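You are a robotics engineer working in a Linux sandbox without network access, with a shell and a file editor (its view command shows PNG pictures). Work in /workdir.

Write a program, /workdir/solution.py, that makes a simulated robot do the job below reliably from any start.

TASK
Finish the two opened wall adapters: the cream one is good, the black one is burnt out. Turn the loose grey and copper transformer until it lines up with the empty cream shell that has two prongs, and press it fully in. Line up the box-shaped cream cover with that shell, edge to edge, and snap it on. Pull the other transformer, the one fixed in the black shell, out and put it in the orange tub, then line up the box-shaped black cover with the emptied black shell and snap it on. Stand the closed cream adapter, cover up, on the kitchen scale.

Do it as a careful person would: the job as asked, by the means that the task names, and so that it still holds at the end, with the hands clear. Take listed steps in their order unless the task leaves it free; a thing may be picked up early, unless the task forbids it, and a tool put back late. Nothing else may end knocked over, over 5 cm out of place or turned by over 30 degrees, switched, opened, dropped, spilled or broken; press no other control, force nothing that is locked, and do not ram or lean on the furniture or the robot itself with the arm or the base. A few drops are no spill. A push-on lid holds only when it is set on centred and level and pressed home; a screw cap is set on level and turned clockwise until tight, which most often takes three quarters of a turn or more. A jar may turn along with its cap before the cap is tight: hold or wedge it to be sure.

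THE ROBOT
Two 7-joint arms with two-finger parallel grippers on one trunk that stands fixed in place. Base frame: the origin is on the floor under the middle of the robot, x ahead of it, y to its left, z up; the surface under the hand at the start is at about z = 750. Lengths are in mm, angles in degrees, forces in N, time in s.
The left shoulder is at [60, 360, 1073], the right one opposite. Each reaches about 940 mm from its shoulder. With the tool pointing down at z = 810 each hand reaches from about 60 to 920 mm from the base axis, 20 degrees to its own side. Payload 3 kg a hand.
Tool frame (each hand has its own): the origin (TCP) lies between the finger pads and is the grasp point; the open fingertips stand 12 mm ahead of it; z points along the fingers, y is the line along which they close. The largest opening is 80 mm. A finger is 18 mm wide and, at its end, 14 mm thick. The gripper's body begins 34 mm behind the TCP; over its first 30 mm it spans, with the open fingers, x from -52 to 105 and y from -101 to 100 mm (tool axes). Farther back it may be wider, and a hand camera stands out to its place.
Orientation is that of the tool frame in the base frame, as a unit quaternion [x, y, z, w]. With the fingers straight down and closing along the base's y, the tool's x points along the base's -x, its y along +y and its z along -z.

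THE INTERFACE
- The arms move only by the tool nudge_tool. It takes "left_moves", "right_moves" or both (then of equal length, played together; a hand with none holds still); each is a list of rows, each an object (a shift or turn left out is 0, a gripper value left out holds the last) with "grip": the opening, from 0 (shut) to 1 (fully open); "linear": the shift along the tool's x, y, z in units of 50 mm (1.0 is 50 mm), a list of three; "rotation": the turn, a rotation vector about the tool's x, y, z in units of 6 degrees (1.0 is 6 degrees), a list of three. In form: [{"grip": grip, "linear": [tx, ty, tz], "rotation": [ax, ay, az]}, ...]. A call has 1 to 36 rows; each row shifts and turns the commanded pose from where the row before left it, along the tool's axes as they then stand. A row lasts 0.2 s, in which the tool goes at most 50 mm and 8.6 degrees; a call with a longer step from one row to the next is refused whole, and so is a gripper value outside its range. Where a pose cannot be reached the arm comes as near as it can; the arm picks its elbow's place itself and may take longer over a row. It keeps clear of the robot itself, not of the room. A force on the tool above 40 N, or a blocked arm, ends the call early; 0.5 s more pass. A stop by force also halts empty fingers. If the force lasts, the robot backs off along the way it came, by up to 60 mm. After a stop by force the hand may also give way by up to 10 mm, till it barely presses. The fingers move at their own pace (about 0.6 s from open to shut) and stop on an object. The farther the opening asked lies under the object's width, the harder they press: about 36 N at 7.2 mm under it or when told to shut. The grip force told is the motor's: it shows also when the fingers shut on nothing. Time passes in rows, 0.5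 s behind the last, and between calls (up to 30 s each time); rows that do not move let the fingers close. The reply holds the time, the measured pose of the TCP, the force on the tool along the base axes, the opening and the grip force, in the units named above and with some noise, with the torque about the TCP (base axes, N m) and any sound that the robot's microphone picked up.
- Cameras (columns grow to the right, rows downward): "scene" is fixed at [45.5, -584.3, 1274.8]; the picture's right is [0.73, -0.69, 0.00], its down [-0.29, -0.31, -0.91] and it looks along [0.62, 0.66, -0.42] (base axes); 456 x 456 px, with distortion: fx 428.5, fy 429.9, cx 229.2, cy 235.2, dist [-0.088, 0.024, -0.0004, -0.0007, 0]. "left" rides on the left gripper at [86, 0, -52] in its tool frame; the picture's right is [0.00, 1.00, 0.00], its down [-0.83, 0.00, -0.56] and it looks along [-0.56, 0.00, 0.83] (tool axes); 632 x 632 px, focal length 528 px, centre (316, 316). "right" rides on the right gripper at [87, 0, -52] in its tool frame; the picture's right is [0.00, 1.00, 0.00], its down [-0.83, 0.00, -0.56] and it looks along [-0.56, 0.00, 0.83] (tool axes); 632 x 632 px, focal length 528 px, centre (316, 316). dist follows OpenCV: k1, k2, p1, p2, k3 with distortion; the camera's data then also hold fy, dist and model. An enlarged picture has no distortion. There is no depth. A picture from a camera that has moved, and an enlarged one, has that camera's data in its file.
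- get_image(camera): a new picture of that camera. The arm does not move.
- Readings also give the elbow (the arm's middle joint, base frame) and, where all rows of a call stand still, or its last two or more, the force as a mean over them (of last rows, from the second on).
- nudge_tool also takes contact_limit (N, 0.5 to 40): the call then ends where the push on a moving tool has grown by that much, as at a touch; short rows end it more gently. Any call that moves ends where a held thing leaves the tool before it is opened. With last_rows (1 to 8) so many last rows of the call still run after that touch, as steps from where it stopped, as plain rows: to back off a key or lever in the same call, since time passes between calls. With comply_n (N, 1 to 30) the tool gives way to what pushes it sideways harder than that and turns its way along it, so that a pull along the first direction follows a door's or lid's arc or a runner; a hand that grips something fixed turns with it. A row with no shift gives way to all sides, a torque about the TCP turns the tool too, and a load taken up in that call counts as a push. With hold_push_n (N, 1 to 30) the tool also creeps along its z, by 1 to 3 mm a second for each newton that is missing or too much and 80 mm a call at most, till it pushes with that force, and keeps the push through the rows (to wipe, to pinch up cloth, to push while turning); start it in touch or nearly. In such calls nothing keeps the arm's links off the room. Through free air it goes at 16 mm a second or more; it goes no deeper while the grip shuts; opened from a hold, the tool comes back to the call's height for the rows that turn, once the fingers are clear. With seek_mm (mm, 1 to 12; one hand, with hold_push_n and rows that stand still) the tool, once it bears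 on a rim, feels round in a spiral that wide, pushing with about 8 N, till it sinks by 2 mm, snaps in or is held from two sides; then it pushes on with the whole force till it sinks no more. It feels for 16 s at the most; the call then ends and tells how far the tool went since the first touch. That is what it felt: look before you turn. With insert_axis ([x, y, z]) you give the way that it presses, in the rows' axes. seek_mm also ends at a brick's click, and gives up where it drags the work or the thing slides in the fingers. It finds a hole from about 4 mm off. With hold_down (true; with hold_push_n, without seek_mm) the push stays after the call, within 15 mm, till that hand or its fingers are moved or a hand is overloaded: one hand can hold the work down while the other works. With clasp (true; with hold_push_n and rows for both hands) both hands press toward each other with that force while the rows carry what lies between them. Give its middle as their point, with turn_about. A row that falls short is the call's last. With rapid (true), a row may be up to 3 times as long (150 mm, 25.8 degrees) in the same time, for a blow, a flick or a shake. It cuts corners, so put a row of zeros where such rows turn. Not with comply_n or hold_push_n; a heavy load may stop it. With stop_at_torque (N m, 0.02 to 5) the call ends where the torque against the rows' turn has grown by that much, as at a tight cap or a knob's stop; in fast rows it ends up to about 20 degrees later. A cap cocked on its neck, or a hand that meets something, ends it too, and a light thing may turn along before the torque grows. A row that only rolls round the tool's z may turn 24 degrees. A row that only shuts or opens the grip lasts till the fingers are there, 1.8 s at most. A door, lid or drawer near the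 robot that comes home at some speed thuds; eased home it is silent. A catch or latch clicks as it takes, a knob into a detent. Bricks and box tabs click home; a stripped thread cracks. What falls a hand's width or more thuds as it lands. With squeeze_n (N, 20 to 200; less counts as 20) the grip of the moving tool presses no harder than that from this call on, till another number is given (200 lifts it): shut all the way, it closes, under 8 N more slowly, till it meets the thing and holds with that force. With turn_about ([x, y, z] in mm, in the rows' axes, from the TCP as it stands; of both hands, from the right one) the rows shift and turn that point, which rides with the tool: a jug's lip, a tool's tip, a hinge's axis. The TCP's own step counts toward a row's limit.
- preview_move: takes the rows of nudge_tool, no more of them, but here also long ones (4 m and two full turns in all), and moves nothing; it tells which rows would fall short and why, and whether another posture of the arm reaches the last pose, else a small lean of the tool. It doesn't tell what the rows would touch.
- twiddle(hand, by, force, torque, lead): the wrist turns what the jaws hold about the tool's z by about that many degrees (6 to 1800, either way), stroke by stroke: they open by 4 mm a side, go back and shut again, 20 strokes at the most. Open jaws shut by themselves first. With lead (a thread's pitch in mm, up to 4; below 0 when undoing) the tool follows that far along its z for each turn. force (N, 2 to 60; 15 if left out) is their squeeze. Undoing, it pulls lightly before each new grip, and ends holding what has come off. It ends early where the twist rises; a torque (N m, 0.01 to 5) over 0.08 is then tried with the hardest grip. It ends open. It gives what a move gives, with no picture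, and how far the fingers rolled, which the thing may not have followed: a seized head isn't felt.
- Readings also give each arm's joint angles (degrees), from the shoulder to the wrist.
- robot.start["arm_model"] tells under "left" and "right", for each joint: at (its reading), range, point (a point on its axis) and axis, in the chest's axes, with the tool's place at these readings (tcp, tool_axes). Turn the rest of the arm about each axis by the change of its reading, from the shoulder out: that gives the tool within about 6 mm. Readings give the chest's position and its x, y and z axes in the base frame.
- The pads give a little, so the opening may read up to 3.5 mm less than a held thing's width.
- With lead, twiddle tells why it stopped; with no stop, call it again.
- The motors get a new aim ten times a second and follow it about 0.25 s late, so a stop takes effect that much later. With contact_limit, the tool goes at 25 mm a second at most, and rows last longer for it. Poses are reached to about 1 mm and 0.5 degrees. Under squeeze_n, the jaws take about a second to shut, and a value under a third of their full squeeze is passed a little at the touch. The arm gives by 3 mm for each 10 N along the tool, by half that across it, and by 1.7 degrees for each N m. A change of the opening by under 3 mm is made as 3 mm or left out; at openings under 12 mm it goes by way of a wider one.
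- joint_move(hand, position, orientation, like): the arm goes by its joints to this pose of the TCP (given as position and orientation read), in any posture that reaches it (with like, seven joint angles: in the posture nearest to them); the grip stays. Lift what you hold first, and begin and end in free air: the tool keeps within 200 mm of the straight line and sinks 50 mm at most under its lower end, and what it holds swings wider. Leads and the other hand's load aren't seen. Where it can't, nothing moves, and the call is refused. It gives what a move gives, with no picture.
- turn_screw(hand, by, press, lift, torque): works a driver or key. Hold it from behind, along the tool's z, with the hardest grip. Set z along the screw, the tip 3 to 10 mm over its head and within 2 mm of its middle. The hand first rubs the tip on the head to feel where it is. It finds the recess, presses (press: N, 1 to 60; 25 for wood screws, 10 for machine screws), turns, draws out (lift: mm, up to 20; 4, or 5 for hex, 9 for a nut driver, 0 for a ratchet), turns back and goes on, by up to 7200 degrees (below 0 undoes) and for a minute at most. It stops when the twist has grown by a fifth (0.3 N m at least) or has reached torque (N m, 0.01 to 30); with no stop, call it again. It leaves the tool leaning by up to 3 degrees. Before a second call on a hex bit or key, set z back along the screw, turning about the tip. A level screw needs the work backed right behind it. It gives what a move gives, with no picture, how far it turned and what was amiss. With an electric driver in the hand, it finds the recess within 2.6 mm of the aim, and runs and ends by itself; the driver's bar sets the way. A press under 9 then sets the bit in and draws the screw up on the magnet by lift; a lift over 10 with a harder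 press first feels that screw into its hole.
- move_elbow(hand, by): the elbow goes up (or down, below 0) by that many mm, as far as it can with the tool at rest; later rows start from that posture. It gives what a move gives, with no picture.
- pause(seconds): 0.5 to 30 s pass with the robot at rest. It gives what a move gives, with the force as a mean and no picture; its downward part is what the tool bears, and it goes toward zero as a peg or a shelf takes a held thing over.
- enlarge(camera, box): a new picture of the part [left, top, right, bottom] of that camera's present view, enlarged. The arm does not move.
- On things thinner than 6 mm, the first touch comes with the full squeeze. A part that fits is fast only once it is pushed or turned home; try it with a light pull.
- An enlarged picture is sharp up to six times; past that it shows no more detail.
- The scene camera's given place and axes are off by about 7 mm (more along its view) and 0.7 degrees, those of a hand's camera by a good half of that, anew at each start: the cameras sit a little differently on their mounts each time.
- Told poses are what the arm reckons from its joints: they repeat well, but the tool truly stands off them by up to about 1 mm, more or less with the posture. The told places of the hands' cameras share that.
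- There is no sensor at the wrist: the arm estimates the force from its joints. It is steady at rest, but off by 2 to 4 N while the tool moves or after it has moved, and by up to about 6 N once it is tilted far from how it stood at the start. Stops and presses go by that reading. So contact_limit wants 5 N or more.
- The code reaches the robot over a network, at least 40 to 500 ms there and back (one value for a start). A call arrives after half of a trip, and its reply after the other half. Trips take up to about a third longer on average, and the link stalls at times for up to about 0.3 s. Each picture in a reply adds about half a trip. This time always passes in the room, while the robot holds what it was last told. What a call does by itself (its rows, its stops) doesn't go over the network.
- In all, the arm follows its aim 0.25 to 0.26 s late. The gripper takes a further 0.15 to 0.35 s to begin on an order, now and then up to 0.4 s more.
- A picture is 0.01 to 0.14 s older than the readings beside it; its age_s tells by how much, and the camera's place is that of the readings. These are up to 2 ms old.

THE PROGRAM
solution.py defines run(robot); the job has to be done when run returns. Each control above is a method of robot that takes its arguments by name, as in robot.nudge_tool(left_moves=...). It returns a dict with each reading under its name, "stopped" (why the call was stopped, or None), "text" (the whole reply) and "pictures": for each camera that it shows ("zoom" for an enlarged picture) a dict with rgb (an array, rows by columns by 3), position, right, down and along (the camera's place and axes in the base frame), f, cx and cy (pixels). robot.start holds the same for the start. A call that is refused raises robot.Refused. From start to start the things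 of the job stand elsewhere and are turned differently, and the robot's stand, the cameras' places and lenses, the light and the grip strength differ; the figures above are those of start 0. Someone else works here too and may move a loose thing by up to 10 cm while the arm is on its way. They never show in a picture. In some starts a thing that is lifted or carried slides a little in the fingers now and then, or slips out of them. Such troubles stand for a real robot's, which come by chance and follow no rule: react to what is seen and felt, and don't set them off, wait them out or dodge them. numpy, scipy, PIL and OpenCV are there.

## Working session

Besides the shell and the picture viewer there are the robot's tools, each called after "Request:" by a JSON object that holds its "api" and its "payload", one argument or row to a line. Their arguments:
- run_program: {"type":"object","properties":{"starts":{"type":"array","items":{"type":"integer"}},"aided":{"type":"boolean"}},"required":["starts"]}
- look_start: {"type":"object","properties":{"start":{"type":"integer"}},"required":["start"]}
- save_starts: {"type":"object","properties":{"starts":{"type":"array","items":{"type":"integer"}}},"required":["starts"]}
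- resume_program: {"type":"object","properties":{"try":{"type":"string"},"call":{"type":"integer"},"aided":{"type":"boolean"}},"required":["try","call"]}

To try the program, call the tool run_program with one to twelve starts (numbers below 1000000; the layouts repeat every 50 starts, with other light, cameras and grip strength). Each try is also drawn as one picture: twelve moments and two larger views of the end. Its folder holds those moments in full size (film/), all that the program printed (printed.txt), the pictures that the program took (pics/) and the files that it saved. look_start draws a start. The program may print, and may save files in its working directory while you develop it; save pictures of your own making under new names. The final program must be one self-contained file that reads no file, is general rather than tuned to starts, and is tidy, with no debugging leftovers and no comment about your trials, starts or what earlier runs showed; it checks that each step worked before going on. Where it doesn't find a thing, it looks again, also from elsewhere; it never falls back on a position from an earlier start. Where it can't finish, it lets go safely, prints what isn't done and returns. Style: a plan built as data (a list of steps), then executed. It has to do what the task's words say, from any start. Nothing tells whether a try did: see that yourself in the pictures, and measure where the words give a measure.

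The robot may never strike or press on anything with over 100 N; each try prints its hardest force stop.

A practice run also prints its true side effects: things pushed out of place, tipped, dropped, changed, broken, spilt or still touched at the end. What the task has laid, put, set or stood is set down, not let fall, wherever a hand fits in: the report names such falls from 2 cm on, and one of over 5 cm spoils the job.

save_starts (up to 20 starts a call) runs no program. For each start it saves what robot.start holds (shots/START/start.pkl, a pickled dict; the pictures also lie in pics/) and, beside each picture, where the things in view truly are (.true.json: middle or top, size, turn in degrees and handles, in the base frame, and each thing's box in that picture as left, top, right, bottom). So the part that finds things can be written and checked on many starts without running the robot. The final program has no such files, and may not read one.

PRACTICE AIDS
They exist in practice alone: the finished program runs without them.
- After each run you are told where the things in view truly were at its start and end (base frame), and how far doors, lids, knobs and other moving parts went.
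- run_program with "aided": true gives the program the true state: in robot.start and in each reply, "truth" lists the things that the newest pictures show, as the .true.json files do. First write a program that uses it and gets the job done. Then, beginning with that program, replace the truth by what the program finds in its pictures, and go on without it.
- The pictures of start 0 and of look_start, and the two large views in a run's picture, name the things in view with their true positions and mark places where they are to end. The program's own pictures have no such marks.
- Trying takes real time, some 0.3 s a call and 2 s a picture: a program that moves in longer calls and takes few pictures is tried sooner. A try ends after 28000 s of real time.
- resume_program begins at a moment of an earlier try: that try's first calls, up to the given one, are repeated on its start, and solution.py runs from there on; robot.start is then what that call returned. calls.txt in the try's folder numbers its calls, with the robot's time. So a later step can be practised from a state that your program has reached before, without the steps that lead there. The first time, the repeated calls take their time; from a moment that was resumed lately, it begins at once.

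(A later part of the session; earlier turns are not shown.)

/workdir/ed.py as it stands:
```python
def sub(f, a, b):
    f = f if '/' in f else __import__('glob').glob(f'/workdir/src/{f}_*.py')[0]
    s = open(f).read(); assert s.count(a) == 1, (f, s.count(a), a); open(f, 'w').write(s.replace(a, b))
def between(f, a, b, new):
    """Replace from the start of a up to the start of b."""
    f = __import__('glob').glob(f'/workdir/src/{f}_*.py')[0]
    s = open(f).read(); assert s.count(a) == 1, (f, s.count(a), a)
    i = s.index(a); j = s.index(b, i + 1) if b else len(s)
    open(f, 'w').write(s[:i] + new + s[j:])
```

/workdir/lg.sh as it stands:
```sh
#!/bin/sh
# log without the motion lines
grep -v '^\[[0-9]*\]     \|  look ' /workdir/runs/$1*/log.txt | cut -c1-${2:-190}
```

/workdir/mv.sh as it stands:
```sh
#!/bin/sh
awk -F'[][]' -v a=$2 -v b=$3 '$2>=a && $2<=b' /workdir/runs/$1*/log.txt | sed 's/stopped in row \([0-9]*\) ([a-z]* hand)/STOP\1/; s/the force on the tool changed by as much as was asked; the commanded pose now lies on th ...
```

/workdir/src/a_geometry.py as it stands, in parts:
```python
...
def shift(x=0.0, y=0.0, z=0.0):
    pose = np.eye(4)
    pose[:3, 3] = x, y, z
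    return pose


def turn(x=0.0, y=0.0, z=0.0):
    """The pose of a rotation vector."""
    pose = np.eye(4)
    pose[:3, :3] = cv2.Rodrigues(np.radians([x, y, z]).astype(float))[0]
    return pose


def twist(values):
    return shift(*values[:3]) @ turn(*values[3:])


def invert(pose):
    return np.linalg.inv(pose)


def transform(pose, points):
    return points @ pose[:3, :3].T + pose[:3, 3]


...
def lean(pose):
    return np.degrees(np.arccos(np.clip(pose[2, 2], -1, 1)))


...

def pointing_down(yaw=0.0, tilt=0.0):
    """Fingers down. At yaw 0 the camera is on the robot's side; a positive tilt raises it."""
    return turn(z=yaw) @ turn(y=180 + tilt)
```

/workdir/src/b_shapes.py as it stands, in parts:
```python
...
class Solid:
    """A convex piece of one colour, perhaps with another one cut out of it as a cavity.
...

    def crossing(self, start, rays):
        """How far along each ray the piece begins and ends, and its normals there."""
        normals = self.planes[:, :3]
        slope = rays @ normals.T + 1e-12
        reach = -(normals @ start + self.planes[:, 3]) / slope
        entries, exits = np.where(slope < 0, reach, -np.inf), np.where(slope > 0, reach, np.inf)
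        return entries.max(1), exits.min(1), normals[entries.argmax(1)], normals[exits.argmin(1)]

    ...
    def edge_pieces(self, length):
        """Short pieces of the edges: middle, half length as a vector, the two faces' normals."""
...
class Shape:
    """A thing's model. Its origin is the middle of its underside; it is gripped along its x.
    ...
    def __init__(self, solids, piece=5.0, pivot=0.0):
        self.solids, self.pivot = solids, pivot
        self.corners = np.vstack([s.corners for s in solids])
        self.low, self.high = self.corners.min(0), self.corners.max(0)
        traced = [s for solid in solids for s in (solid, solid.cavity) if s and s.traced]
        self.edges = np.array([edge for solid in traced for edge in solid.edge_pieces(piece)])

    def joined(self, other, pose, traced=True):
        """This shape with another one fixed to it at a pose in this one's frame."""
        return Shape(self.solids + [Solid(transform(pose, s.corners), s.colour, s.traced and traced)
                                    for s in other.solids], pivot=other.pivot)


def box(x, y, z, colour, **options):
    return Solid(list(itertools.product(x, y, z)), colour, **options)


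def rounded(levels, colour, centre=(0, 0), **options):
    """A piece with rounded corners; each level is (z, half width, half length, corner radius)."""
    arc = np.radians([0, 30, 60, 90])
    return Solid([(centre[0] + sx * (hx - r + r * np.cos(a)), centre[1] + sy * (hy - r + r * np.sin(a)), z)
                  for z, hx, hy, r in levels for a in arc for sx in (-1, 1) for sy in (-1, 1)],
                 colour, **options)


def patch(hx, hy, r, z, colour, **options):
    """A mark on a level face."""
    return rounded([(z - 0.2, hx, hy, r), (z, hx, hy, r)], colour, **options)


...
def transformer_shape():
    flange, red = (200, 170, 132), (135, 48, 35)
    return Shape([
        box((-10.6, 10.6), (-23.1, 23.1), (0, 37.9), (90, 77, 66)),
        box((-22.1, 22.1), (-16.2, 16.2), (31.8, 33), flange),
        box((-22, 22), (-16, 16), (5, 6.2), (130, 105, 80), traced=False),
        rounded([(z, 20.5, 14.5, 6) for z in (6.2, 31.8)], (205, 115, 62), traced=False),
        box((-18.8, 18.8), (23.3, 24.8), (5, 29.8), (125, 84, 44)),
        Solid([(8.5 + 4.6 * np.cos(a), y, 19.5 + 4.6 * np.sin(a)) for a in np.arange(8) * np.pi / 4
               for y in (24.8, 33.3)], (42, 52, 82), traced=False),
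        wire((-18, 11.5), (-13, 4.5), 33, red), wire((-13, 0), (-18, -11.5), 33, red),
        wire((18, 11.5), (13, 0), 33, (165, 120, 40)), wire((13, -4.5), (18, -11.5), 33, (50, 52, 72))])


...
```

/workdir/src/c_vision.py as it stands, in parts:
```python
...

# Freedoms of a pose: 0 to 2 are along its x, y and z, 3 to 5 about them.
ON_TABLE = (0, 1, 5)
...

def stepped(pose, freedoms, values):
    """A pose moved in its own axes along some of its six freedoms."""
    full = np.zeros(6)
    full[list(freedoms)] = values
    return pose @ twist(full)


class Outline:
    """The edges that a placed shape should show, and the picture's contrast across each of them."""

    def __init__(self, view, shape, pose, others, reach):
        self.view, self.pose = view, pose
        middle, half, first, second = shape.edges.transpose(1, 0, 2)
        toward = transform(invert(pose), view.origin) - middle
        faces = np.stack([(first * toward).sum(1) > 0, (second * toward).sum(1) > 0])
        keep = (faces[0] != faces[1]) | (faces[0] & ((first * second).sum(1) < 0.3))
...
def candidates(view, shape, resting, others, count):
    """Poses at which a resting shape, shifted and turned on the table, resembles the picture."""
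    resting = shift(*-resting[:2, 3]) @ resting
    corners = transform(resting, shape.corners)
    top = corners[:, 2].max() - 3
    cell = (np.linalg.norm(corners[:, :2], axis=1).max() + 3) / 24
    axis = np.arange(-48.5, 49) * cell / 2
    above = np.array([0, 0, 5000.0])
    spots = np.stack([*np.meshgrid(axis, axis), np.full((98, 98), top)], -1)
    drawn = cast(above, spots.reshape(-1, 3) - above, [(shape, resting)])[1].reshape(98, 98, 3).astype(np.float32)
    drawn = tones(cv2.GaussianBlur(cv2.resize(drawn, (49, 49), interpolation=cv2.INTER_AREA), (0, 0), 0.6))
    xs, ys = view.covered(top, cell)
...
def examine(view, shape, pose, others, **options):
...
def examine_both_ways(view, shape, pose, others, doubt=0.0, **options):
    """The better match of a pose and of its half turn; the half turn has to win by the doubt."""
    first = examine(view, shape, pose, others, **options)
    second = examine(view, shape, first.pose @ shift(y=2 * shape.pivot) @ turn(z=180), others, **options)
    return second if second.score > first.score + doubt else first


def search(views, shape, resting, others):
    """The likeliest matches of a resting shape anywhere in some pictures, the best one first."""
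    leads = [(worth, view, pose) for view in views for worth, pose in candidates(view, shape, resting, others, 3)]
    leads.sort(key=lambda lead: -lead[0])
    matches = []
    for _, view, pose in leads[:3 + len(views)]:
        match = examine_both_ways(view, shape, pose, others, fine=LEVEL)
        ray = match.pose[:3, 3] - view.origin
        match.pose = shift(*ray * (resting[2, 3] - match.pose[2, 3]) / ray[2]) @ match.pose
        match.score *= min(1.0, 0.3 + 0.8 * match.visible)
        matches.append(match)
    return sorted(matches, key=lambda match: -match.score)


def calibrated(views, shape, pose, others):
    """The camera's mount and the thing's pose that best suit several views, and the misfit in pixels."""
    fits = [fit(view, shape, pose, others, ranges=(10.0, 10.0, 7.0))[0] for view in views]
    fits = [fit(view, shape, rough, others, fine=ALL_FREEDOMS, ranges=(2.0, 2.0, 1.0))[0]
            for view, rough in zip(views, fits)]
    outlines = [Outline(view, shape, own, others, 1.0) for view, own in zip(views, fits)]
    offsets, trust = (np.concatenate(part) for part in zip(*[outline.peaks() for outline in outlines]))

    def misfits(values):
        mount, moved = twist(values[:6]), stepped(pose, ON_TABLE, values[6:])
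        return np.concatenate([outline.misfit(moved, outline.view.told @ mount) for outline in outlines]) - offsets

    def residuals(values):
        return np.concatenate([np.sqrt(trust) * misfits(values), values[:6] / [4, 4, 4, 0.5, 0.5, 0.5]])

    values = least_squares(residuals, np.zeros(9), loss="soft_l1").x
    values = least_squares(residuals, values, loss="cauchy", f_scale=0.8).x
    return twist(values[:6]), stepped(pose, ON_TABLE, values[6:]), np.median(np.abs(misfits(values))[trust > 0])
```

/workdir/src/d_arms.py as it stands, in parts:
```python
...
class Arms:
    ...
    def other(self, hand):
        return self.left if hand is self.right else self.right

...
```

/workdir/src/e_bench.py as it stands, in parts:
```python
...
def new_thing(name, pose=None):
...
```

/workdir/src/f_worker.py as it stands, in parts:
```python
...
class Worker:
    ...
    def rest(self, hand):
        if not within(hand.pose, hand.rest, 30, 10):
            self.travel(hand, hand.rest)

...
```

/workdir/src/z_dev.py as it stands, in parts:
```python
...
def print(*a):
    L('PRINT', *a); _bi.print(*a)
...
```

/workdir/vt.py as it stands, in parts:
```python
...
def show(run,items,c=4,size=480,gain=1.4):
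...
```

```bash
cd /workdir && ./lg.sh 023_start7 200 | sed -n '/STEP stand the cream/,$p'; grep -n "40 N\|above" runs/023_start7/log.txt | cut -c1-260
```

```text
[244] STEP stand the cream adapter on the scale t 389.5 cpu 41
[247]   REC v052 scale True (768.5 99.3 750.0 y-89.9 l0.0) moved 1.5 0.1 ERR(0.7 -1.5 0.0 y0.1) tilt0 0.76/1.0 0.74/1.0 0.0s
[250]   REC v053 cream adapter True (441.8 -73.8 750.0 y89.1 l0.0) moved 1.6 0.1 ERR(-0.7 0.8 0.0 y0.1) tilt0 0.85/1.0 0.65/0.9 0.1s
[258]   LOAD v054 cream adapter change [-0. -0.  0.] [ 0. -0. -0.] ERR(-0.0 0.3 -0.4 y0.1) tilt0 0.26/0.7 0.26/0.7 0.30/0.7 0.25/0.7 0.18/0.8 0.11/0.9 0.21/0.8 0.37/0.8 0.14/0.8 0.13/0.8 0.25/0.9 0.04
[258] PRINT Trouble (stand the cream adapter on the scale): the cream adapter does not sit properly in the fingers.
[262]   LOAD v055 cream adapter change [-0.4  0.4  1.4] [-0.1 -0.5 -0.3] ERR(-0.1 0.9 1.5 y-0.5) tilt1 0.84/0.7
[269]   REC v056 cream adapter True (549.9 230.6 750.0 y120.4 l0.0) moved 0.6 0.4 ERR(0.4 1.7 0.0 y0.4) tilt0 0.87/1.0 0.63/0.9 0.1s
[272]   REC v057 scale True (768.5 99.4 750.0 y-89.9 l0.0) moved 0.1 0.0 ERR(0.6 -1.5 0.0 y0.1) tilt0 0.77/1.0 0.71/1.0 0.0s
[275]   REC v058 cream adapter True (550.2 230.5 750.0 y120.3 l0.0) moved 0.3 0.1 ERR(0.1 1.6 0.0 y0.3) tilt0 0.87/1.0 0.66/0.9 0.1s
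[283]   LOAD v059 cream adapter change [0. 0. 0.] [-0. -0. -0.] ERR(0.2 1.1 -0.5 y0.2) tilt0 0.28/0.7 0.28/0.7 0.21/0.7 0.14/0.6 0.18/0.8 0.27/0.9 0.23/0.7 0.37/0.8 0.25/0.8 0.16/0.8 0.23/0.9 0.09/0.9
[283] PRINT Trouble (stand the cream adapter on the scale): the cream adapter does not sit properly in the fingers.
[287]   LOAD v060 cream adapter change [-0.3 -0.5  0.6] [-0.2 -0.2 -0.1] ERR(-0.6 0.5 0.7 y-0.4) tilt0 0.86/0.7
[294]   REC v061 cream adapter True (550.1 229.8 750.0 y119.8 l0.0) moved 0.2 0.2 ERR(-0.9 1.2 0.0 y-0.2) tilt0 0.89/1.0 0.62/0.9 0.1s
[297]   REC v062 scale True (768.4 99.5 750.0 y-89.9 l0.0) moved 0.2 0.0 ERR(0.5 -1.6 0.0 y0.1) tilt0 0.76/1.0 0.73/1.0 0.0s
[300]   REC v063 cream adapter True (549.7 229.9 750.0 y119.4 l0.0) moved 0.4 0.3 ERR(-0.7 1.5 0.0 y-0.6) tilt0 0.88/0.9 0.72/1.0 0.1s
[308]   LOAD v064 cream adapter change [0. 0. 0.] [ 0. -0.  0.] ERR(-0.3 1.3 -0.2 y0.2) tilt0 0.48/0.7 0.48/0.7 0.25/0.7 0.32/0.8 0.29/0.9 0.26/0.9 0.31/0.8 0.39/0.8 0.14/0.6 0.36/0.6 0.25/0.9 0.06/0.
[308] PRINT Trouble (stand the cream adapter on the scale): the cream adapter does not sit properly in the fingers.
[312]   LOAD v065 cream adapter change [-0.8  0.6 -0.2] [ 1.5  0.3 -0.1] ERR(-1.0 2.6 0.1 y-0.1) tilt0 0.72/0.7 0.71/0.7 0.54/0.7 0.51/0.8 0.48/0.9 0.51/0.7 0.47/0.8 0.63/0.7 0.22/0.5 0.55/0.8 0.41/0.
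[319]   REC v066 cream adapter True (550.6 230.2 750.0 y89.9 l0.0) moved 0.6 0.1 ERR(-0.8 0.9 0.0 y-0.1) tilt0 0.89/0.9 0.74/1.0 0.1s
[322]   REC v067 scale True (768.3 99.2 750.0 y-89.8 l0.0) moved 0.3 0.0 ERR(0.8 -1.7 0.0 y0.2) tilt0 0.78/1.0 0.73/1.0 0.1s
[325]   REC v068 cream adapter True (550.5 230.3 750.0 y90.0 l0.0) moved 0.1 0.1 ERR(-0.7 1.0 0.0 y-0.0) tilt0 0.87/0.9 0.72/1.0 0.1s
[333]   LOAD v069 cream adapter change [-0.  0.  0.] [ 0. -0. -0.] ERR(-0.1 1.3 0.1 y0.2) tilt0 0.43/0.7 0.41/0.7 0.17/0.6 0.21/0.8 0.26/0.9 0.24/0.9 0.23/0.8 0.37/0.7 0.14/0.6 0.41/0.7 0.31/0.7 0.15/
[333] PRINT Trouble (stand the cream adapter on the scale): the cream adapter does not sit properly in the fingers.
[336]   LOAD v070 cream adapter change [-0.7  0.8 -0. ] [ 1.7  0.2 -0. ] ERR(-0.3 2.0 -0.0 y-0.4) tilt0 0.72/0.7 0.73/0.7 0.59/0.7 0.63/0.8 0.49/0.9 0.62/0.7 0.48/0.9 0.53/0.7 0.12/0.6 0.58/0.7 0.41/0
[343]   REC v071 cream adapter True (550.7 229.5 750.0 y89.6 l0.0) moved 0.8 0.4 ERR(-0.5 0.8 0.0 y-0.4) tilt0 0.84/0.9 0.74/1.0 0.1s
[346]   REC v072 scale True (768.6 99.6 750.0 y-89.8 l0.0) moved 0.5 0.0 ERR(0.4 -1.4 0.0 y0.2) tilt0 0.77/1.0 0.72/1.0 0.1s
[349]   REC v073 cream adapter True (550.6 229.8 750.0 y89.6 l0.0) moved 0.2 0.0 ERR(-0.2 0.9 0.0 y-0.4) tilt0 0.89/0.9 0.73/1.0 0.1s
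[356]   LOAD v074 cream adapter change [ 0.  0. -0.] [ 0. -0. -0.] ERR(0.3 1.2 0.5 y-0.1) tilt0 0.44/0.7 0.42/0.7 0.16/0.6 0.25/0.8 0.28/0.8 0.21/0.8 0.31/0.8 0.27/0.8 0.16/0.6 0.41/0.7 0.25/0.9 0.16/
[356] PRINT Trouble (stand the cream adapter on the scale): the cream adapter does not sit properly in the fingers.
[359]   LOAD v075 cream adapter change [-0.4  0.7 -0.3] [ 1.2 -0.1  0.4] ERR(-0.6 2.1 -0.3 y0.2) tilt0 0.76/0.7
[366]   REC v076 cream adapter True (550.3 230.6 750.0 y89.9 l0.0) moved 0.6 0.1 ERR(-0.4 1.2 0.0 y-0.1) tilt0 0.87/0.9 0.72/1.0 0.1s
[369]   REC v077 scale True (768.7 99.8 750.0 y-89.8 l0.0) moved 0.2 0.0 ERR(0.2 -1.3 0.0 y0.2) tilt0 0.73/1.0 0.73/1.0 0.1s
[372]   REC v078 cream adapter True (550.0 230.3 750.0 y90.1 l0.0) moved 0.4 0.2 ERR(-0.7 1.5 0.0 y0.1) tilt0 0.91/0.9 0.74/1.0 0.1s
[380]   LOAD v079 cream adapter change [0. 0. 0.] [-0.  0.  0.] ERR(-0.3 1.5 -0.7 y0.1) tilt0 0.47/0.7 0.48/0.7 0.25/0.7 0.26/0.9 0.31/0.9 0.32/0.7 0.32/0.9 0.38/0.7 0.14/0.6 0.41/0.7 0.29/0.9 0.14/0.
[380] PRINT Trouble (stand the cream adapter on the scale): the cream adapter does not sit properly in the fingers.
[384]   LOAD v080 cream adapter change [-0.4  0.8  0.2] [ 1.4 -0.   0.1] ERR(-0.4 2.1 -0.1 y0.1) tilt0 0.74/0.7 0.79/0.7
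[391]   REC v081 cream adapter True (550.7 229.3 750.0 y89.9 l0.0) moved 1.0 0.1 ERR(-0.7 1.8 0.0 y-0.1) tilt0 0.87/0.9 0.73/1.0 0.1s
[394]   REC v082 scale True (768.5 99.5 750.0 y-89.9 l0.0) moved 0.4 0.0 ERR(0.5 -1.5 0.0 y0.1) tilt0 0.77/1.0 0.74/1.0 0.1s
[397]   REC v083 cream adapter True (550.8 229.2 750.0 y89.9 l0.0) moved 0.1 0.0 ERR(-0.8 1.7 0.0 y-0.1) tilt0 0.88/0.9 0.72/1.0 0.1s
[404]   LOAD v084 cream adapter change [0. 0. 0.] [ 0. -0.  0.] ERR(-0.5 0.5 0.2 y-0.7) tilt1 0.44/0.7 0.48/0.7 0.15/0.6 0.25/0.8 0.29/0.8 0.25/0.8 0.25/0.8 0.27/0.8 0.16/0.6 0.43/0.7 0.25/0.9 0.13/0.
[404] PRINT Trouble (stand the cream adapter on the scale): the cream adapter does not sit properly in the fingers.
[408] PRINT Not done: stand the cream adapter on the scale; take the hands away.
92:[76]     r 1 30 (442.0 -72.6 804.1 y179.2 l0.2) F [-0.1, 1.5, -0.6] w 0.0 j7 -127.1 ['stopped in row 1 (right hand): the force on the tool passed its limit at 40 N (the readings are from after the stop); the commanded pose is now the measured one']
93:[77]     r 1 30 (441.8 -72.6 804.2 y179.2 l0.2) F [0.3, 1.1, 0.1] w 0.0 j7 -127.2 ['stopped in row 1 (right hand): the force on the tool passed its limit at 40 N (the readings are from after the stop); the commanded pose is now the measured one']
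```

```bash
cd /workdir && python -c "
from vt import *
show('023_start7',[(54,'L'),(59,'L'),(64,'L'),(55,'L')],c=2,size=600,gain=1.0)
" && ./mv.sh 023_start7 62 90 230
```

```text
[62]     r 1 7 (441.9 -74.1 798.9 y179.1 l1.3) F [-0.6, 0.4, -1.3] w 43.6 j7 -125.8 
[63]     r 8 6 (441.6 -74.9 794.0 y179.1 l1.3) F [0.0, 0.1, 0.5] w 43.6 j7 -125.2 ["STOP5: touch"]
[64]     r 1  (441.7 -74.8 794.1 y179.1 l1.3) F [0.3, 0.3, 1.2] w 57.6 j7 -125.2 
[65]     r 4  (440.4 -73.5 858.3 y179.1 l1.3) F [0.3, -0.9, 0.4] w 57.6 j7 -132.3 
[66]   look right v026
[66]   REC v026 loose transformer True (441.6 -74.4 753.0 y89.1 l0.0) moved 0.4 0.3 ERR(0.7 0.5 -1.0 y0.1) tilt0 0.84/0.9 0.58/0.9 0.1s
[67]     r 1  (441.5 -73.7 829.2 y179.2 l0.4) F [0.3, 0.1, 2.4] w 57.6 j7 -130.0 
[68]     r 1  (441.5 -74.2 829.0 y179.1 l0.4) F [0.4, 0.2, 1.6] w 0.0 j7 -130.0 
[69]     r 1  (442.1 -74.2 811.0 y179.1 l0.5) F [0.0, -0.1, 0.0] w 0.0 j7 -129.0 
[70]     r 8 6 (441.7 -73.2 804.8 y179.2 l0.2) F [-0.6, 0.3, 0.1] w 0.0 j7 -127.4 ["STOP6: touch"]
[71]     r 1 30 (441.7 -73.3 804.7 y179.1 l0.2) F [-0.9, 0.1, 7.1] w 0.0 j7 -127.3 
[72]     r 1 30 (441.7 -73.3 804.7 y179.1 l0.2) F [-0.6, 0.2, 6.7] w 0.0 j7 -127.3 
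[73]     r 1 30 (441.7 -73.2 804.6 y179.1 l0.2) F [-0.8, -0.2, 8.9] w 0.0 j7 -127.2 
[74]     r 1 30 (441.8 -73.0 804.5 y179.2 l0.3) F [-2.0, -0.9, 14.2] w 0.0 j7 -127.1 
[75]     r 1 30 (442.1 -73.3 804.1 y179.2 l0.3) F [-0.9, 0.2, -0.8] w 10.0 j7 -127.2 ['heard: snap', 'STOP1: the force on the tool passed its limit at 51 N (the readings are from after the stop); the commanded pose is now the meas
[76]     r 1 30 (442.0 -72.6 804.1 y179.2 l0.2) F [-0.1, 1.5, -0.6] w 0.0 j7 -127.1 ['STOP1: the force on the tool passed its limit at 40 N (the readings are from after the stop); the commanded pose is now the measured one']
[77]     r 1 30 (441.8 -72.6 804.2 y179.2 l0.2) F [0.3, 1.1, 0.1] w 0.0 j7 -127.2 ['STOP1: the force on the tool passed its limit at 40 N (the readings are from after the stop); the commanded pose is now the measured one']
[78]     r 1 30 (441.6 -72.3 803.7 y179.2 l0.2) F [-1.5, -1.3, 3.1] w 0.0 j7 -127.2 ['STOP1: the force on the tool passed its limit at 56 N (the readings are from after the stop); the commanded pose is now the measured one']
[79]     r 1 30 (441.6 -72.3 803.7 y179.2 l0.2) F [-4.1, -1.6, 13.9] w 0.0 j7 -127.2 
[80]     r 7  (441.9 -73.5 864.8 y179.2 l0.3) F [-0.9, 1.0, -0.2] w 0.0 j7 -134.2 
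[81]     r 1  (441.7 -73.5 864.9 y179.2 l0.3) F [-0.9, 1.0, -0.1] w 80.0 j7 -134.3 
[82]     r 5  (421.1 -65.8 1041.6 y156.8 l29.9) F [0.0, 1.6, 0.4] w 80.0 j7 -94.0 
[83]   look right v027
[83]   REC v027 open cream adapter True (443.2 -72.7 750.0 y89.1 l0.0) moved 2.2 0.1 ERR(0.5 -0.5 0.0 y0.1) tilt0 0.92/0.9 0.78/0.9 0.1s
[83] STEP snap the cream cover on t 149.7 cpu 36
[84]     r 22  (570.5 -319.8 835.7 y-0.1 l0.4) F [1.5, 1.2, 0.5] w 80.0 j7 12.5 
[85]     r 1  (570.3 -320.0 835.7 y-0.1 l0.3) F [0.7, 0.4, 0.7] w 72.0 j7 12.4 
[86]   look right v028
[86]   REC v028 cream cover True (570.3 -319.3 750.0 y-90.0 l0.0) moved 0.4 0.1 ERR(-0.7 0.3 0.0 y0.0) tilt0 0.93/1.0 0.73/1.0 0.1s
[87]     r 1  (569.9 -319.1 805.2 y-0.2 l0.4) F [1.0, -0.7, 0.1] w 72.0 j7 14.2 
[88]     r 1 8 (570.2 -319.3 769.7 y0.3 l0.5) F [-0.8, -0.4, 1.7] w 72.0 j7 14.6 
[89]     r 1  (570.3 -319.4 769.8 y0.3 l0.5) F [-0.4, -0.2, 1.8] w 59.6 j7 14.6 
[90]     r 1  (570.3 -319.4 769.8 y0.3 l0.5) F [-0.6, -0.3, 1.9] w 59.6 j7 14.6 
```

View /workdir/my/m.png

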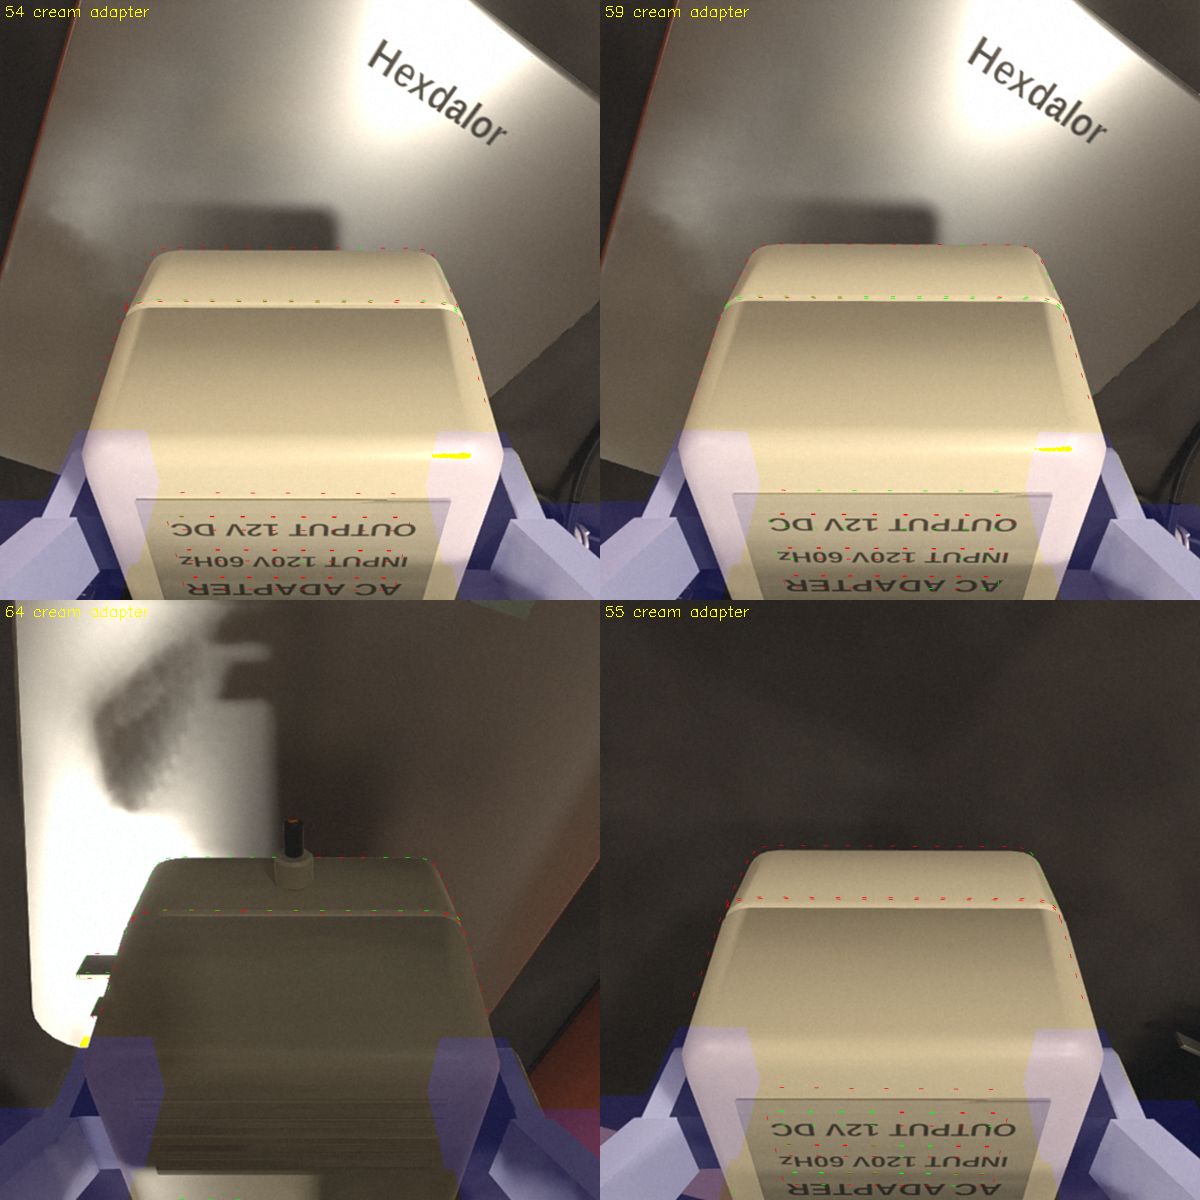

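```bash
cd /workdir && ./mv.sh 023_start3 172 235 200; python -c "
from vt import *
show('023_start3',[(43,'burnt transformer'),(44,'L'),(45,'L'),(52,'burnt transformer'),(53,'burnt transformer'),(62,'burnt transformer')],c=3,size=560,gain=1.3)
"; cat runs/023_start3/printed.txt | tail -5; ls runs/023_start3 | grep -v pkl
```

```text
[172]   look left v040
[172]   REC v040 burnt transformer True (547.7 61.4 753.0 y-55.4 l0.3) moved 1.0 0.0 ERR(2.2 0.4 -1.0 y-0.4) tilt0 0.90/0.9 0.73/0.9 0.1s
[173]     l 1  (547.6 61.8 826.8 y-145.4 l0.3) F [-0.1, 0.7, -0.6] w 57.9 j7 -87.6 
[174]     l 1 8 (548.2 61.5 792.4 y-145.4 l0.3) F [-1.2, -0.6, 0.4] w 57.9 j7 -85.4 
[175]     l 1  (548.0 61.0 793.9 y-145.4 l0.3) F [-1.0, -0.2, 5.6] w 43.6 j7 -85.8 
[176]     l 1  (548.1 60.9 793.9 y-145.4 l0.4) F [-2.2, -0.6, 7.3] w 43.6 j7 -85.7 
[177]     l 5  (547.3 61.2 872.7 y-145.6 l0.5) F [-1.0, -0.5, 0.3] w 33.8 j7 -90.6 ['STOP5: the held thing left the tool; the commanded pose is now the measured one']
[178]     l 1  (548.2 60.4 874.2 y-145.6 l0.5) F [-1.1, -0.9, 0.1] w 0.0 j7 -90.6 
[178] PRINT Trouble (put that transformer in the orange tub): the burnt transformer slipped out of the fingers.
[179]     l 1  (548.1 60.5 874.1 y-145.6 l0.5) F [-1.1, -0.8, 0.0] w 79.3 j7 -90.6 
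[180]     l 10  (771.5 292.1 1040.8 y-123.7 l29.9) F [-0.7, -1.8, -0.8] w 79.3 j7 -87.7 
[181]   look left v041
[181]   REC v041 tub True (782.5 308.4 750.0 y-88.0 l0.0) moved 0.4 0.0 ERR(1.7 2.4 0.0 y-0.0) tilt0 0.88/1.0 0.89/1.0 0.0s
[182]     l 9  (530.7 49.4 1039.0 y-151.5 l30.4) F [-0.2, -0.6, -1.1] w 79.3 j7 -85.6 
[183]   look left v042
[183]   REC v042 burnt transformer True (546.0 61.8 750.0 y-48.9 l0.0) moved 2.9 6.7 ERR(2.6 0.5 -4.0 y0.1) tilt0 0.87/0.9 0.79/0.9 0.1s
[184]     l 5  (545.7 60.7 853.6 y-139.3 l0.1) F [-1.8, -1.4, 1.0] w 79.3 j7 -84.8 
[185]     l 1  (546.4 61.8 853.1 y-139.3 l0.0) F [-1.2, -0.9, 0.3] w 58.3 j7 -84.8 
[186]   look left v043
[186]   REC v043 burnt transformer True (543.8 61.1 750.0 y-49.0 l0.0) moved 2.3 0.1 ERR(1.7 -1.6 -4.0 y0.0) tilt0 0.67/0.9 0.56/0.9 0.25/0.8 0.27/0.8 0.06/0.8 0.09/0.8 0.19/0.8 0.22/0.7 0.28/0.8 0.5s
[187]     l 1  (543.7 61.1 825.0 y-138.7 l0.1) F [-0.8, 0.4, -0.7] w 58.3 j7 -82.0 
[188]     l 1 8 (543.4 59.9 788.9 y-139.3 l0.1) F [-1.1, 0.6, 0.4] w 58.3 j7 -80.1 
[189]     l 1  (543.2 60.3 789.0 y-139.3 l0.1) F [-0.7, 0.1, 0.9] w 45.8 j7 -80.1 
[190]     l 1  (543.2 60.3 789.0 y-139.3 l0.1) F [-0.3, -0.1, 0.1] w 45.8 j7 -80.1 
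[191]     l 5  (543.1 61.0 871.1 y-139.3 l0.2) F [-1.0, -0.3, -3.0] w 45.8 j7 -86.2 
[192]     l 17  (760.8 306.7 873.7 y-88.1 l0.1) F [-0.9, -0.5, -2.5] w 45.8 j7 -70.2 
[193]     l 3 10 (760.6 306.1 831.1 y-88.1 l0.3) F [0.0, -0.4, -1.8] w 45.8 j7 -69.3 
[194]   look left v044
[194]   LOAD v044 burnt transformer change [0.  3.6 9.6] [-4.  -0.2 -1.6] ERR(-0.6 2.5 5.7 y-1.7) tilt0 0.61/0.9 0.70/0.7 0.33/0.9 0.43/0.9 0.54/0.9 0.27/0.9 0.49/0.9 0.41/0.9 0.41/0.7 0.55/0.8 0.40/0
[195]     l 2  (760.7 306.7 864.0 y-88.1 l0.3) F [-0.4, -0.3, -2.7] w 45.8 j7 -70.1 
[196]     l 20  (607.7 -46.7 863.3 y-118.2 l4.3) F [-0.8, 0.2, -3.2] w 45.8 j7 -60.6 
[197]     l 3 10 (606.1 -46.1 817.6 y-118.2 l3.8) F [-1.1, 0.6, -2.7] w 44.2 j7 -59.8 
[198]   look left v045
[198]   LOAD v045 burnt transformer change [ 0.7 -2.1 -2.6] [-3.2 -3.8 -2.6] ERR(0.1 1.3 6.9 y-3.5) tilt8 0.62/0.8 0.65/0.9 0.46/0.7 0.42/0.9 0.65/0.9 0.37/0.8 0.43/0.9 0.37/0.7 0.22/0.4 0.44/0.6 0.26
[199]     l 1  (608.6 -45.8 818.8 y-115.8 l8.2) F [-0.6, -0.5, -2.4] w 44.2 j7 -58.3 
[200]   look left v046
[200]   LOAD v046 burnt transformer change [ 2.5  3.1 -2. ] [ 6.1 -3.1  2.5] ERR(1.7 4.7 4.4 y-0.5) tilt9 0.75/0.8
[201]     l 1  (608.1 -45.9 823.2 y-118.9 l7.0) F [-0.2, 0.4, -2.3] w 44.2 j7 -65.2 
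[202]   look left v047
[202]   LOAD v047 burnt transformer change [ 1.  -1.5 -4. ] [ 2.2 -0.6  0.8] ERR(2.4 1.4 0.0 y-0.3) tilt2 0.80/0.9
[203]     l 1  (608.9 -42.7 825.7 y-119.6 l8.0) F [0.1, -0.3, -2.7] w 44.2 j7 -67.6 
[204]   look left v048
[204]   LOAD v048 burnt transformer change [-0.3 -0.   0.2] [-0.  -0.1 -0. ] ERR(2.2 0.6 0.6 y0.1) tilt1 0.80/0.9
[205]     l 1  (609.0 -42.7 825.9 y-119.6 l7.8) F [0.0, -0.3, -2.7] w 44.2 j7 -67.6 
[206]     l 2 7 (608.9 -42.5 795.0 y-120.1 l7.9) F [-1.9, -0.3, -1.7] w 44.2 j7 -67.7 
[207]     l 1 7 (608.7 -42.4 793.1 y-119.6 l8.0) F [-1.1, 0.3, -1.7] w 44.2 j7 -67.3 
[208]     l 8 6 (608.9 -43.2 788.9 y-119.6 l8.0) F [-0.7, -0.7, -1.9] w 44.2 j7 -67.2 ["STOP5: touch"]
[209]     l 1  (609.1 -43.4 789.1 y-119.6 l8.0) F [-0.9, -0.8, 0.8] w 58.0 j7 -67.3 
[210]     l 4  (617.7 -46.1 853.0 y-119.6 l8.0) F [-2.2, 0.9, -0.6] w 58.0 j7 -68.8 
[211]   look left v049
[211]   REC v049 burnt transformer True (609.5 -41.0 750.0 y-30.1 l0.0) moved 1.1 0.1 ERR(1.9 0.5 0.0 y-0.1) tilt0 0.91/0.9 0.73/0.9 0.1s
[212]     l 2  (608.9 -42.0 854.3 y-120.1 l0.3) F [-1.5, -0.4, -0.3] w 58.0 j7 -65.5 
[213]     l 1  (609.0 -41.7 854.4 y-120.1 l0.4) F [-1.5, -0.5, 0.1] w 58.0 j7 -65.6 
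[214]   look left v050
[214]   REC v050 burnt transformer True (609.7 -41.0 750.0 y-30.0 l0.0) moved 0.2 0.1 ERR(2.2 0.6 0.0 y-0.0) tilt0 0.88/0.9 0.72/0.9 0.1s
[215]     l 1  (610.0 -41.2 823.9 y-120.1 l0.2) F [-0.6, -0.9, -0.6] w 58.0 j7 -64.9 
[216]     l 1 8 (609.6 -41.1 789.0 y-120.1 l0.3) F [-1.1, -0.7, 0.8] w 58.0 j7 -63.7 
[217]     l 1  (609.5 -41.1 790.2 y-120.1 l0.4) F [-0.5, -1.0, 2.8] w 43.6 j7 -63.8 
[218]     l 1  (609.6 -41.1 790.2 y-120.1 l0.2) F [-0.9, -1.7, 3.2] w 43.6 j7 -63.8 
[219]     l 5  (609.9 -40.3 871.8 y-120.1 l0.2) F [-1.0, 0.1, -3.4] w 43.6 j7 -66.2 
[220]     l 19  (655.0 65.8 871.7 y-110.4 l0.3) F [-1.0, 0.9, -0.5] w 0.0 j7 -66.6 ['STOP6: the held thing left the tool; the commanded pose is now the measured one']
[220] PRINT Trouble (put that transformer in the orange tub): the burnt transformer slipped out of the fingers.
[221]     l 1  (655.3 66.0 872.1 y-110.4 l0.4) F [-1.2, 1.2, -0.2] w 80.0 j7 -66.6 
[222]     l 8  (771.2 291.1 1039.9 y-123.9 l30.0) F [-1.3, -0.1, -0.3] w 80.0 j7 -88.9 
[223]   look left v051
[223]   REC v051 tub True (782.5 308.5 750.0 y-88.0 l0.0) moved 0.1 0.0 ERR(1.6 2.4 0.0 y0.0) tilt0 0.88/1.0 0.88/1.0 0.0s
[224]     l 7  (639.0 54.2 1041.1 y-146.4 l30.2) F [-0.8, -0.6, -0.7] w 80.0 j7 -84.8 
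[225]   look left v052
[225]   REC v052 burnt transformer True (560.9 23.9 750.0 y59.8 l0.0) moved 103.3 80.2 ERR(1.4 18.6 0.0 y179.8) tilt180 0.30/0.8 0.32/0.9 0.67/0.9 0.80/0.9 0.20/0.9 0.27/0.9 0.30/0.9 0.32/0.9 0.81/0.9
[226]     l 17  (560.0 22.5 854.8 y-30.2 l0.1) F [-2.5, 0.4, 0.2] w 80.0 j7 16.9 
[227]     l 1  (559.9 22.6 854.0 y-30.1 l0.2) F [-2.7, 0.1, -0.1] w 58.0 j7 16.9 
[228]   look left v053
[228]   REC v053 burnt transformer True (561.5 24.1 750.0 y59.9 l0.0) moved 0.6 0.1 ERR(1.0 19.0 0.0 y179.9) tilt180 0.75/0.9 0.76/0.9 0.1s
[229]     l 1  (561.7 24.1 823.9 y-30.1 l0.2) F [-2.5, -0.6, 0.7] w 58.0 j7 17.9 
[230]     l 1 8 (561.8 24.2 788.8 y-30.1 l0.2) F [-0.9, -0.3, 1.3] w 58.0 j7 19.3 
[231]     l 1  (561.8 24.4 789.1 y-30.1 l0.2) F [-1.0, -0.5, 0.9] w 48.9 j7 19.6 
[232]     l 1  (561.8 24.4 789.1 y-30.1 l0.2) F [-0.8, -0.6, 0.9] w 48.9 j7 19.6 
[233]     l 1  (561.8 24.4 789.1 y-30.1 l0.2) F [-0.6, -0.5, 0.8] w 57.9 j7 19.6 
[234]     l 4  (561.7 24.2 854.4 y-30.1 l0.2) F [-0.4, -0.6, -0.6] w 57.9 j7 16.7 
[234] PRINT Trouble (put that transformer in the orange tub): the fingers did not get hold of the burnt transformer.
[235]     l 1  (561.8 24.2 854.5 y-30.1 l0.2) F [-0.6, -0.8, -0.3] w 80.0 j7 16.7 
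Trouble (put that transformer in the orange tub): the fingers did not get hold of the burnt transformer.
Trouble (put that transformer in the orange tub): the fingers did not get hold of the burnt transformer.
Trouble (put that transformer in the orange tub): the fingers did not get hold of the burnt transformer.
Not done: put that transformer in the orange tub; snap the black cover on; stand the black adapter as it stood; stand the cream adapter on the scale; take the hands away.
calls 286 pics 62 robot s 429.9 real s 545
calls.txt
film
film.png
log.txt
pics
printed.txt
solution.py
```

View /workdir/my/m.png

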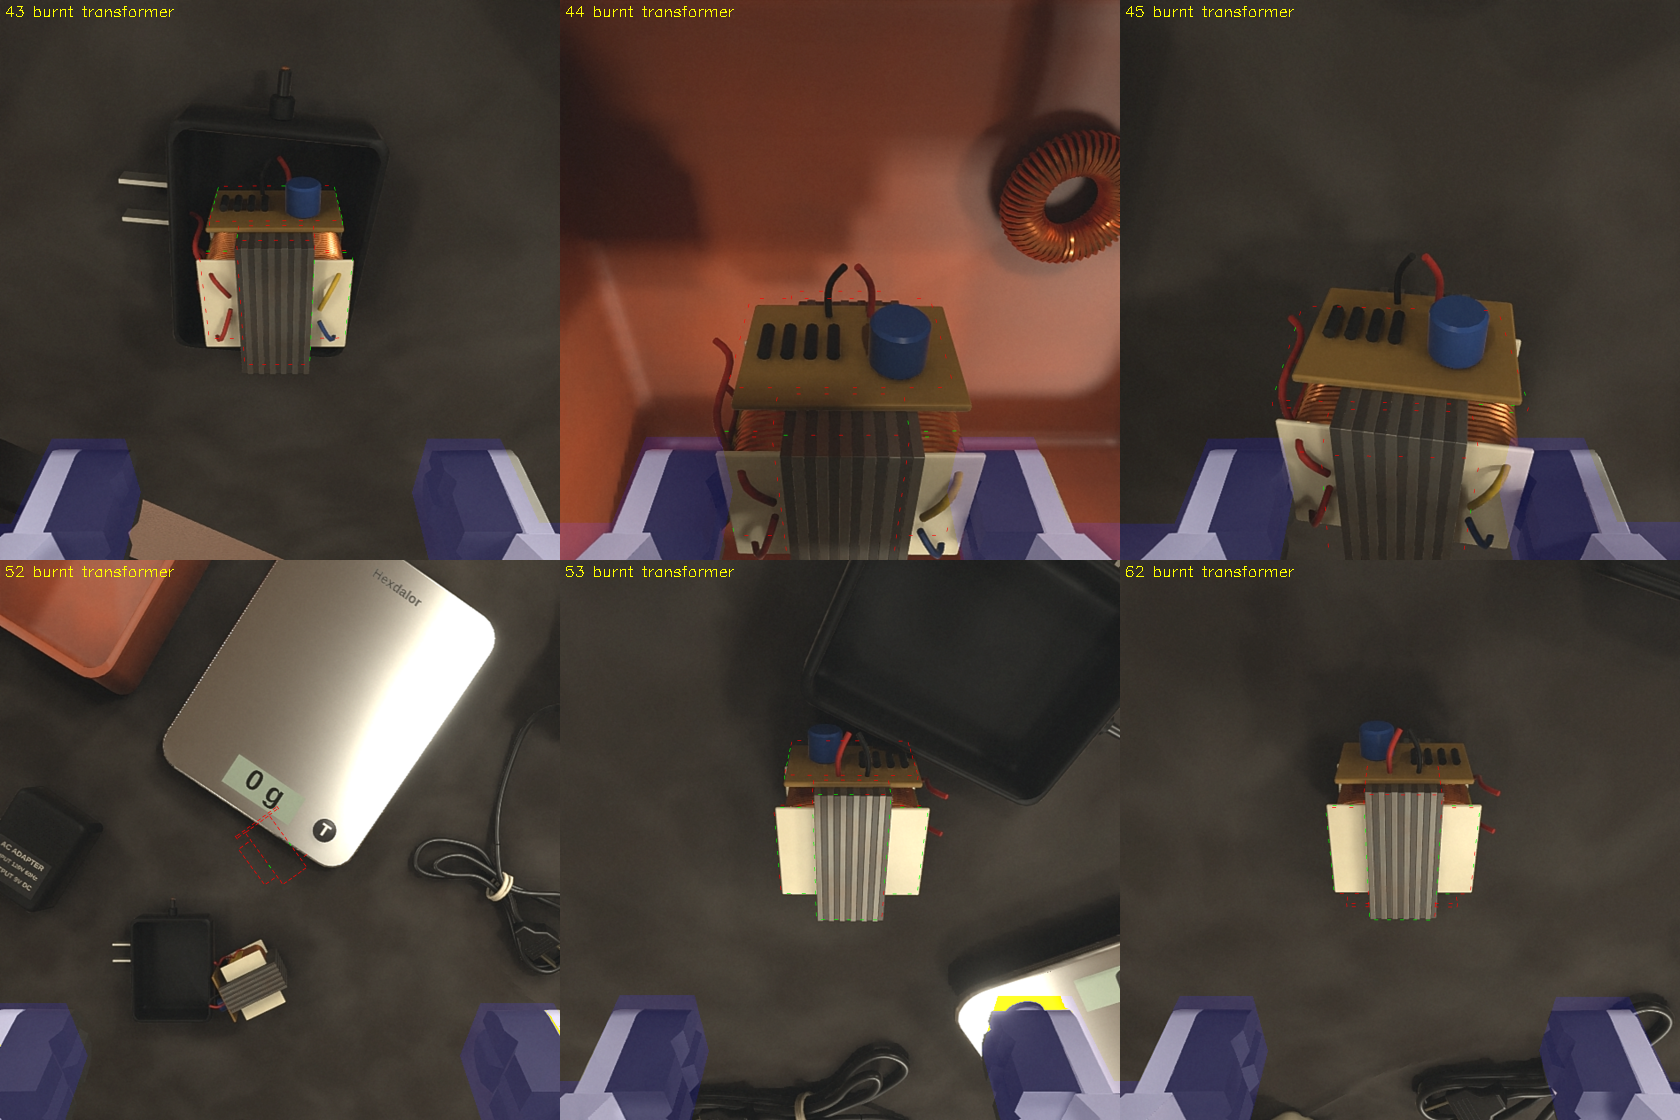

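```bash
cd /workdir && cp -r src src_v1 && python - <<'EOF'
from ed import *
# ---------------- geometry
sub('a','''def invert(pose):''','''def about(point, motion):
    """A motion in the base's axes, centred on a point."""
    return shift(*point) @ motion @ shift(*np.negative(point))


def invert(pose):''')
sub('a','''def pointing_down(''','''def levelling(up):
    """The shortest turn that makes a roughly upward direction vertical."""
    axis = np.cross(up, (0, 0, 1))
    sine = np.linalg.norm(axis) + 1e-12
    return turn(*axis / sine * np.degrees(np.arctan2(sine, up[2])))


def pointing_down(''')
# ---------------- shapes
sub('b','''    def crossing(self, start, rays):''','''    def moved(self, pose, traced):
        cavity = self.cavity and self.cavity.moved(pose, traced)
        return Solid(transform(pose, self.corners), self.colour, self.traced and traced, cavity)

    def crossing(self, start, rays):''')
between('b','''        self.low, self.high = self.corners.min(0)''','''def box(x, y, z''','''        self.low, self.high = self.corners.min(0), self.corners.max(0)
        self.middle = np.array([0, 0, self.high[2] / 2])
        traced = [s for solid in solids for s in (solid, solid.cavity) if s and s.traced]
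        self.edges = np.array([edge for solid in traced for edge in solid.edge_pieces(piece)])

    def joined(self, other, pose, traced=True):
        """This shape with another one fixed to it at a pose in this one's frame."""
        return Shape(self.solids + [solid.moved(pose, traced) for solid in other.solids], pivot=other.pivot)

    @functools.cached_property
    def rests(self):
        """Its poses at the origin when it lies on each of its sides; first upright, then on its two ends."""
        rests = []
        for side in (turn(), turn(x=90), turn(x=-90), turn(y=90), turn(y=-90), turn(x=180)):
            centred = side @ shift(*-self.middle)
            planes = ConvexHull(transform(centred, self.corners)).equations
            floor = planes[(planes[:, 3] / np.minimum(planes[:, 2], -1e-6)).argmin()]
            rests.append(shift(z=-floor[3]) @ levelling(-floor[:3]) @ centred)
        return rests

    def side_down(self, pose):
        """The index of the rest that is nearest to a pose."""
        return int(np.argmax([rest[2, :3] @ pose[2, :3] for rest in self.rests]))


''')
sub('b','''        box((-22, 22), (-16, 16), (5, 6.2), (130, 105, 80), traced=False),
''','''        box((-22, 22), (-16, 16), (5, 6.2), (130, 105, 80), traced=False),
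        box((-21.7, 21.7), (-15.7, 15.7), (4.9, 5), flange),
''')
sub('b','''    return Shape([
        rounded([(0, 31, 41, 5.7), (26, 29.3, 39.4, 5.7), (29, 27.9, 38, 4.7), (30, 26, 36, 2.7)], colour),
''','''    cavity = rounded([(-0.1, 28.8, 38.8, 3.5), (27.5, 27, 37, 3.5)], 0.8 * np.array(colour), traced=False)
    return Shape([
        rounded([(0, 31, 41, 5.7), (26, 29.3, 39.4, 5.7), (29, 27.9, 38, 4.7), (30, 26, 36, 2.7)], colour, cavity=cavity),
''')
# ---------------- vision
between('c','# Freedoms of a pose','HUE =','''# A freedom of a pose is a shift and a turn in the base's axes.
ALL_FREEDOMS = np.eye(6)
ON_TABLE = ALL_FREEDOMS[[0, 1, 5]]
LEVEL = ALL_FREEDOMS[[0, 1, 2, 5]]
''')
between('c','def stepped(','class Outline','''def stepped(pose, freedoms, values):
    return about(pose[:3, 3], twist(values @ freedoms)) @ pose


''')
sub('c','''    resting = shift(*-resting[:2, 3]) @ resting
''','')
between('c','def search(','def calibrated(','''def explore(view, shape, match, others, kicks, good, coarse=ON_TABLE):
    """Improve a match until it is good, by fitting afresh after each of some motions about its middle."""
    for _ in range(3):
        start = match
        middle = transform(start.pose, shape.middle)
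        for kick in kicks:
            if match.score > good:
                return match
            found = examine(view, shape, about(middle, twist(kick)) @ start.pose, others,
                            coarse=coarse, fine=ALL_FREEDOMS, ranges=(6.0, 6.0, 10.0))
            if found.score > match.score + 0.025:
                match = found
        if match is start:
            break
    return match


def search(views, shape, resting, others, masked=True):
    """The likeliest matches of a resting shape anywhere in some pictures, the best one first.

    The height of each match is fitted too. Masked, the other things' places are left out.
    """
    leads = [(worth, view, pose) for view in views
             for worth, pose in candidates(view, shape, resting, others if masked else [], 3)]
    leads.sort(key=lambda lead: -lead[0])
    matches = []
    for _, view, pose in leads[:3 + len(views)]:
        match = examine_both_ways(view, shape, pose, others, fine=LEVEL)
        if masked:
            ray = match.pose[:3, 3] - view.origin
            match.pose = shift(*ray * (resting[2, 3] - match.pose[2, 3]) / ray[2]) @ match.pose
        match.score *= min(1.0, 0.3 + 0.8 * match.visible)
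        matches.append(match)
    return sorted(matches, key=lambda match: -match.score)


''')
EOF
python -c "
from vt import *
np.set_printoptions(precision=1,suppress=True)
for n in ('loose transformer','cream cover','cream adapter','open black adapter'):
    s=new_thing(n).shape
    print(n,[(round(lean(r)),r[:3,3],round(transform(r,s.corners)[:,2].min(),2)) for r in s.rests])
"
```

```text
loose transformer [(0, array([0., 0., 0.]), np.float64(0.0)), (90, array([ 0. , 18.9, 23.1]), np.float64(0.0)), (90, array([ -0. , -18.9,  29.8]), np.float64(-0.0)), (90, array([-18.9,   0. ,  22. ]), np.float64(-0.0)), (90, array([18.9,  0. , 22. ]), np.float64(-0.0)), (180, array([ 0. ,  0. , 37.9]), np.float64(0.0))]
cream cover [(0, array([0., 0., 0.]), np.float64(0.0)), (94, array([ 0. , 15. , 40.9]), np.float64(-0.0)), (94, array([  0. , -15. ,  40.9]), np.float64(-0.0)), (94, array([-15. ,   0. ,  30.9]), np.float64(-0.0)), (94, array([15. ,  0. , 30.9]), np.float64(-0.0)), (180, array([ 0. , -0. , 30.1]), np.float64(0.0))]
cream adapter [(0, array([0., 0., 0.]), np.float64(0.0)), (94, array([ 0. , 26. , 42.3]), np.float64(-0.0)), (103, array([  0. , -25.4,  49.2]), np.float64(-0.0)), (94, array([-26. ,   0. ,  32.4]), np.float64(-0.0)), (117, array([23.1,  0. , 48.3]), np.float64(-0.0)), (180, array([ 0. , -0.1, 52.1]), np.float64(0.0))]
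open black adapter [(0, array([0., 0., 0.]), np.float64(0.0)), (90, array([ 0. , 20.4, 41. ]), np.float64(0.0)), (133, array([  0. , -15. ,  44.7]), np.float64(-0.0)), (90, array([-20.4,   0. ,  31. ]), np.float64(0.0)), (139, array([13.5,  0. , 41.6]), np.float64(-0.0)), (180, array([ 0. ,  0. , 40.9]), np.float64(0.0))]
```

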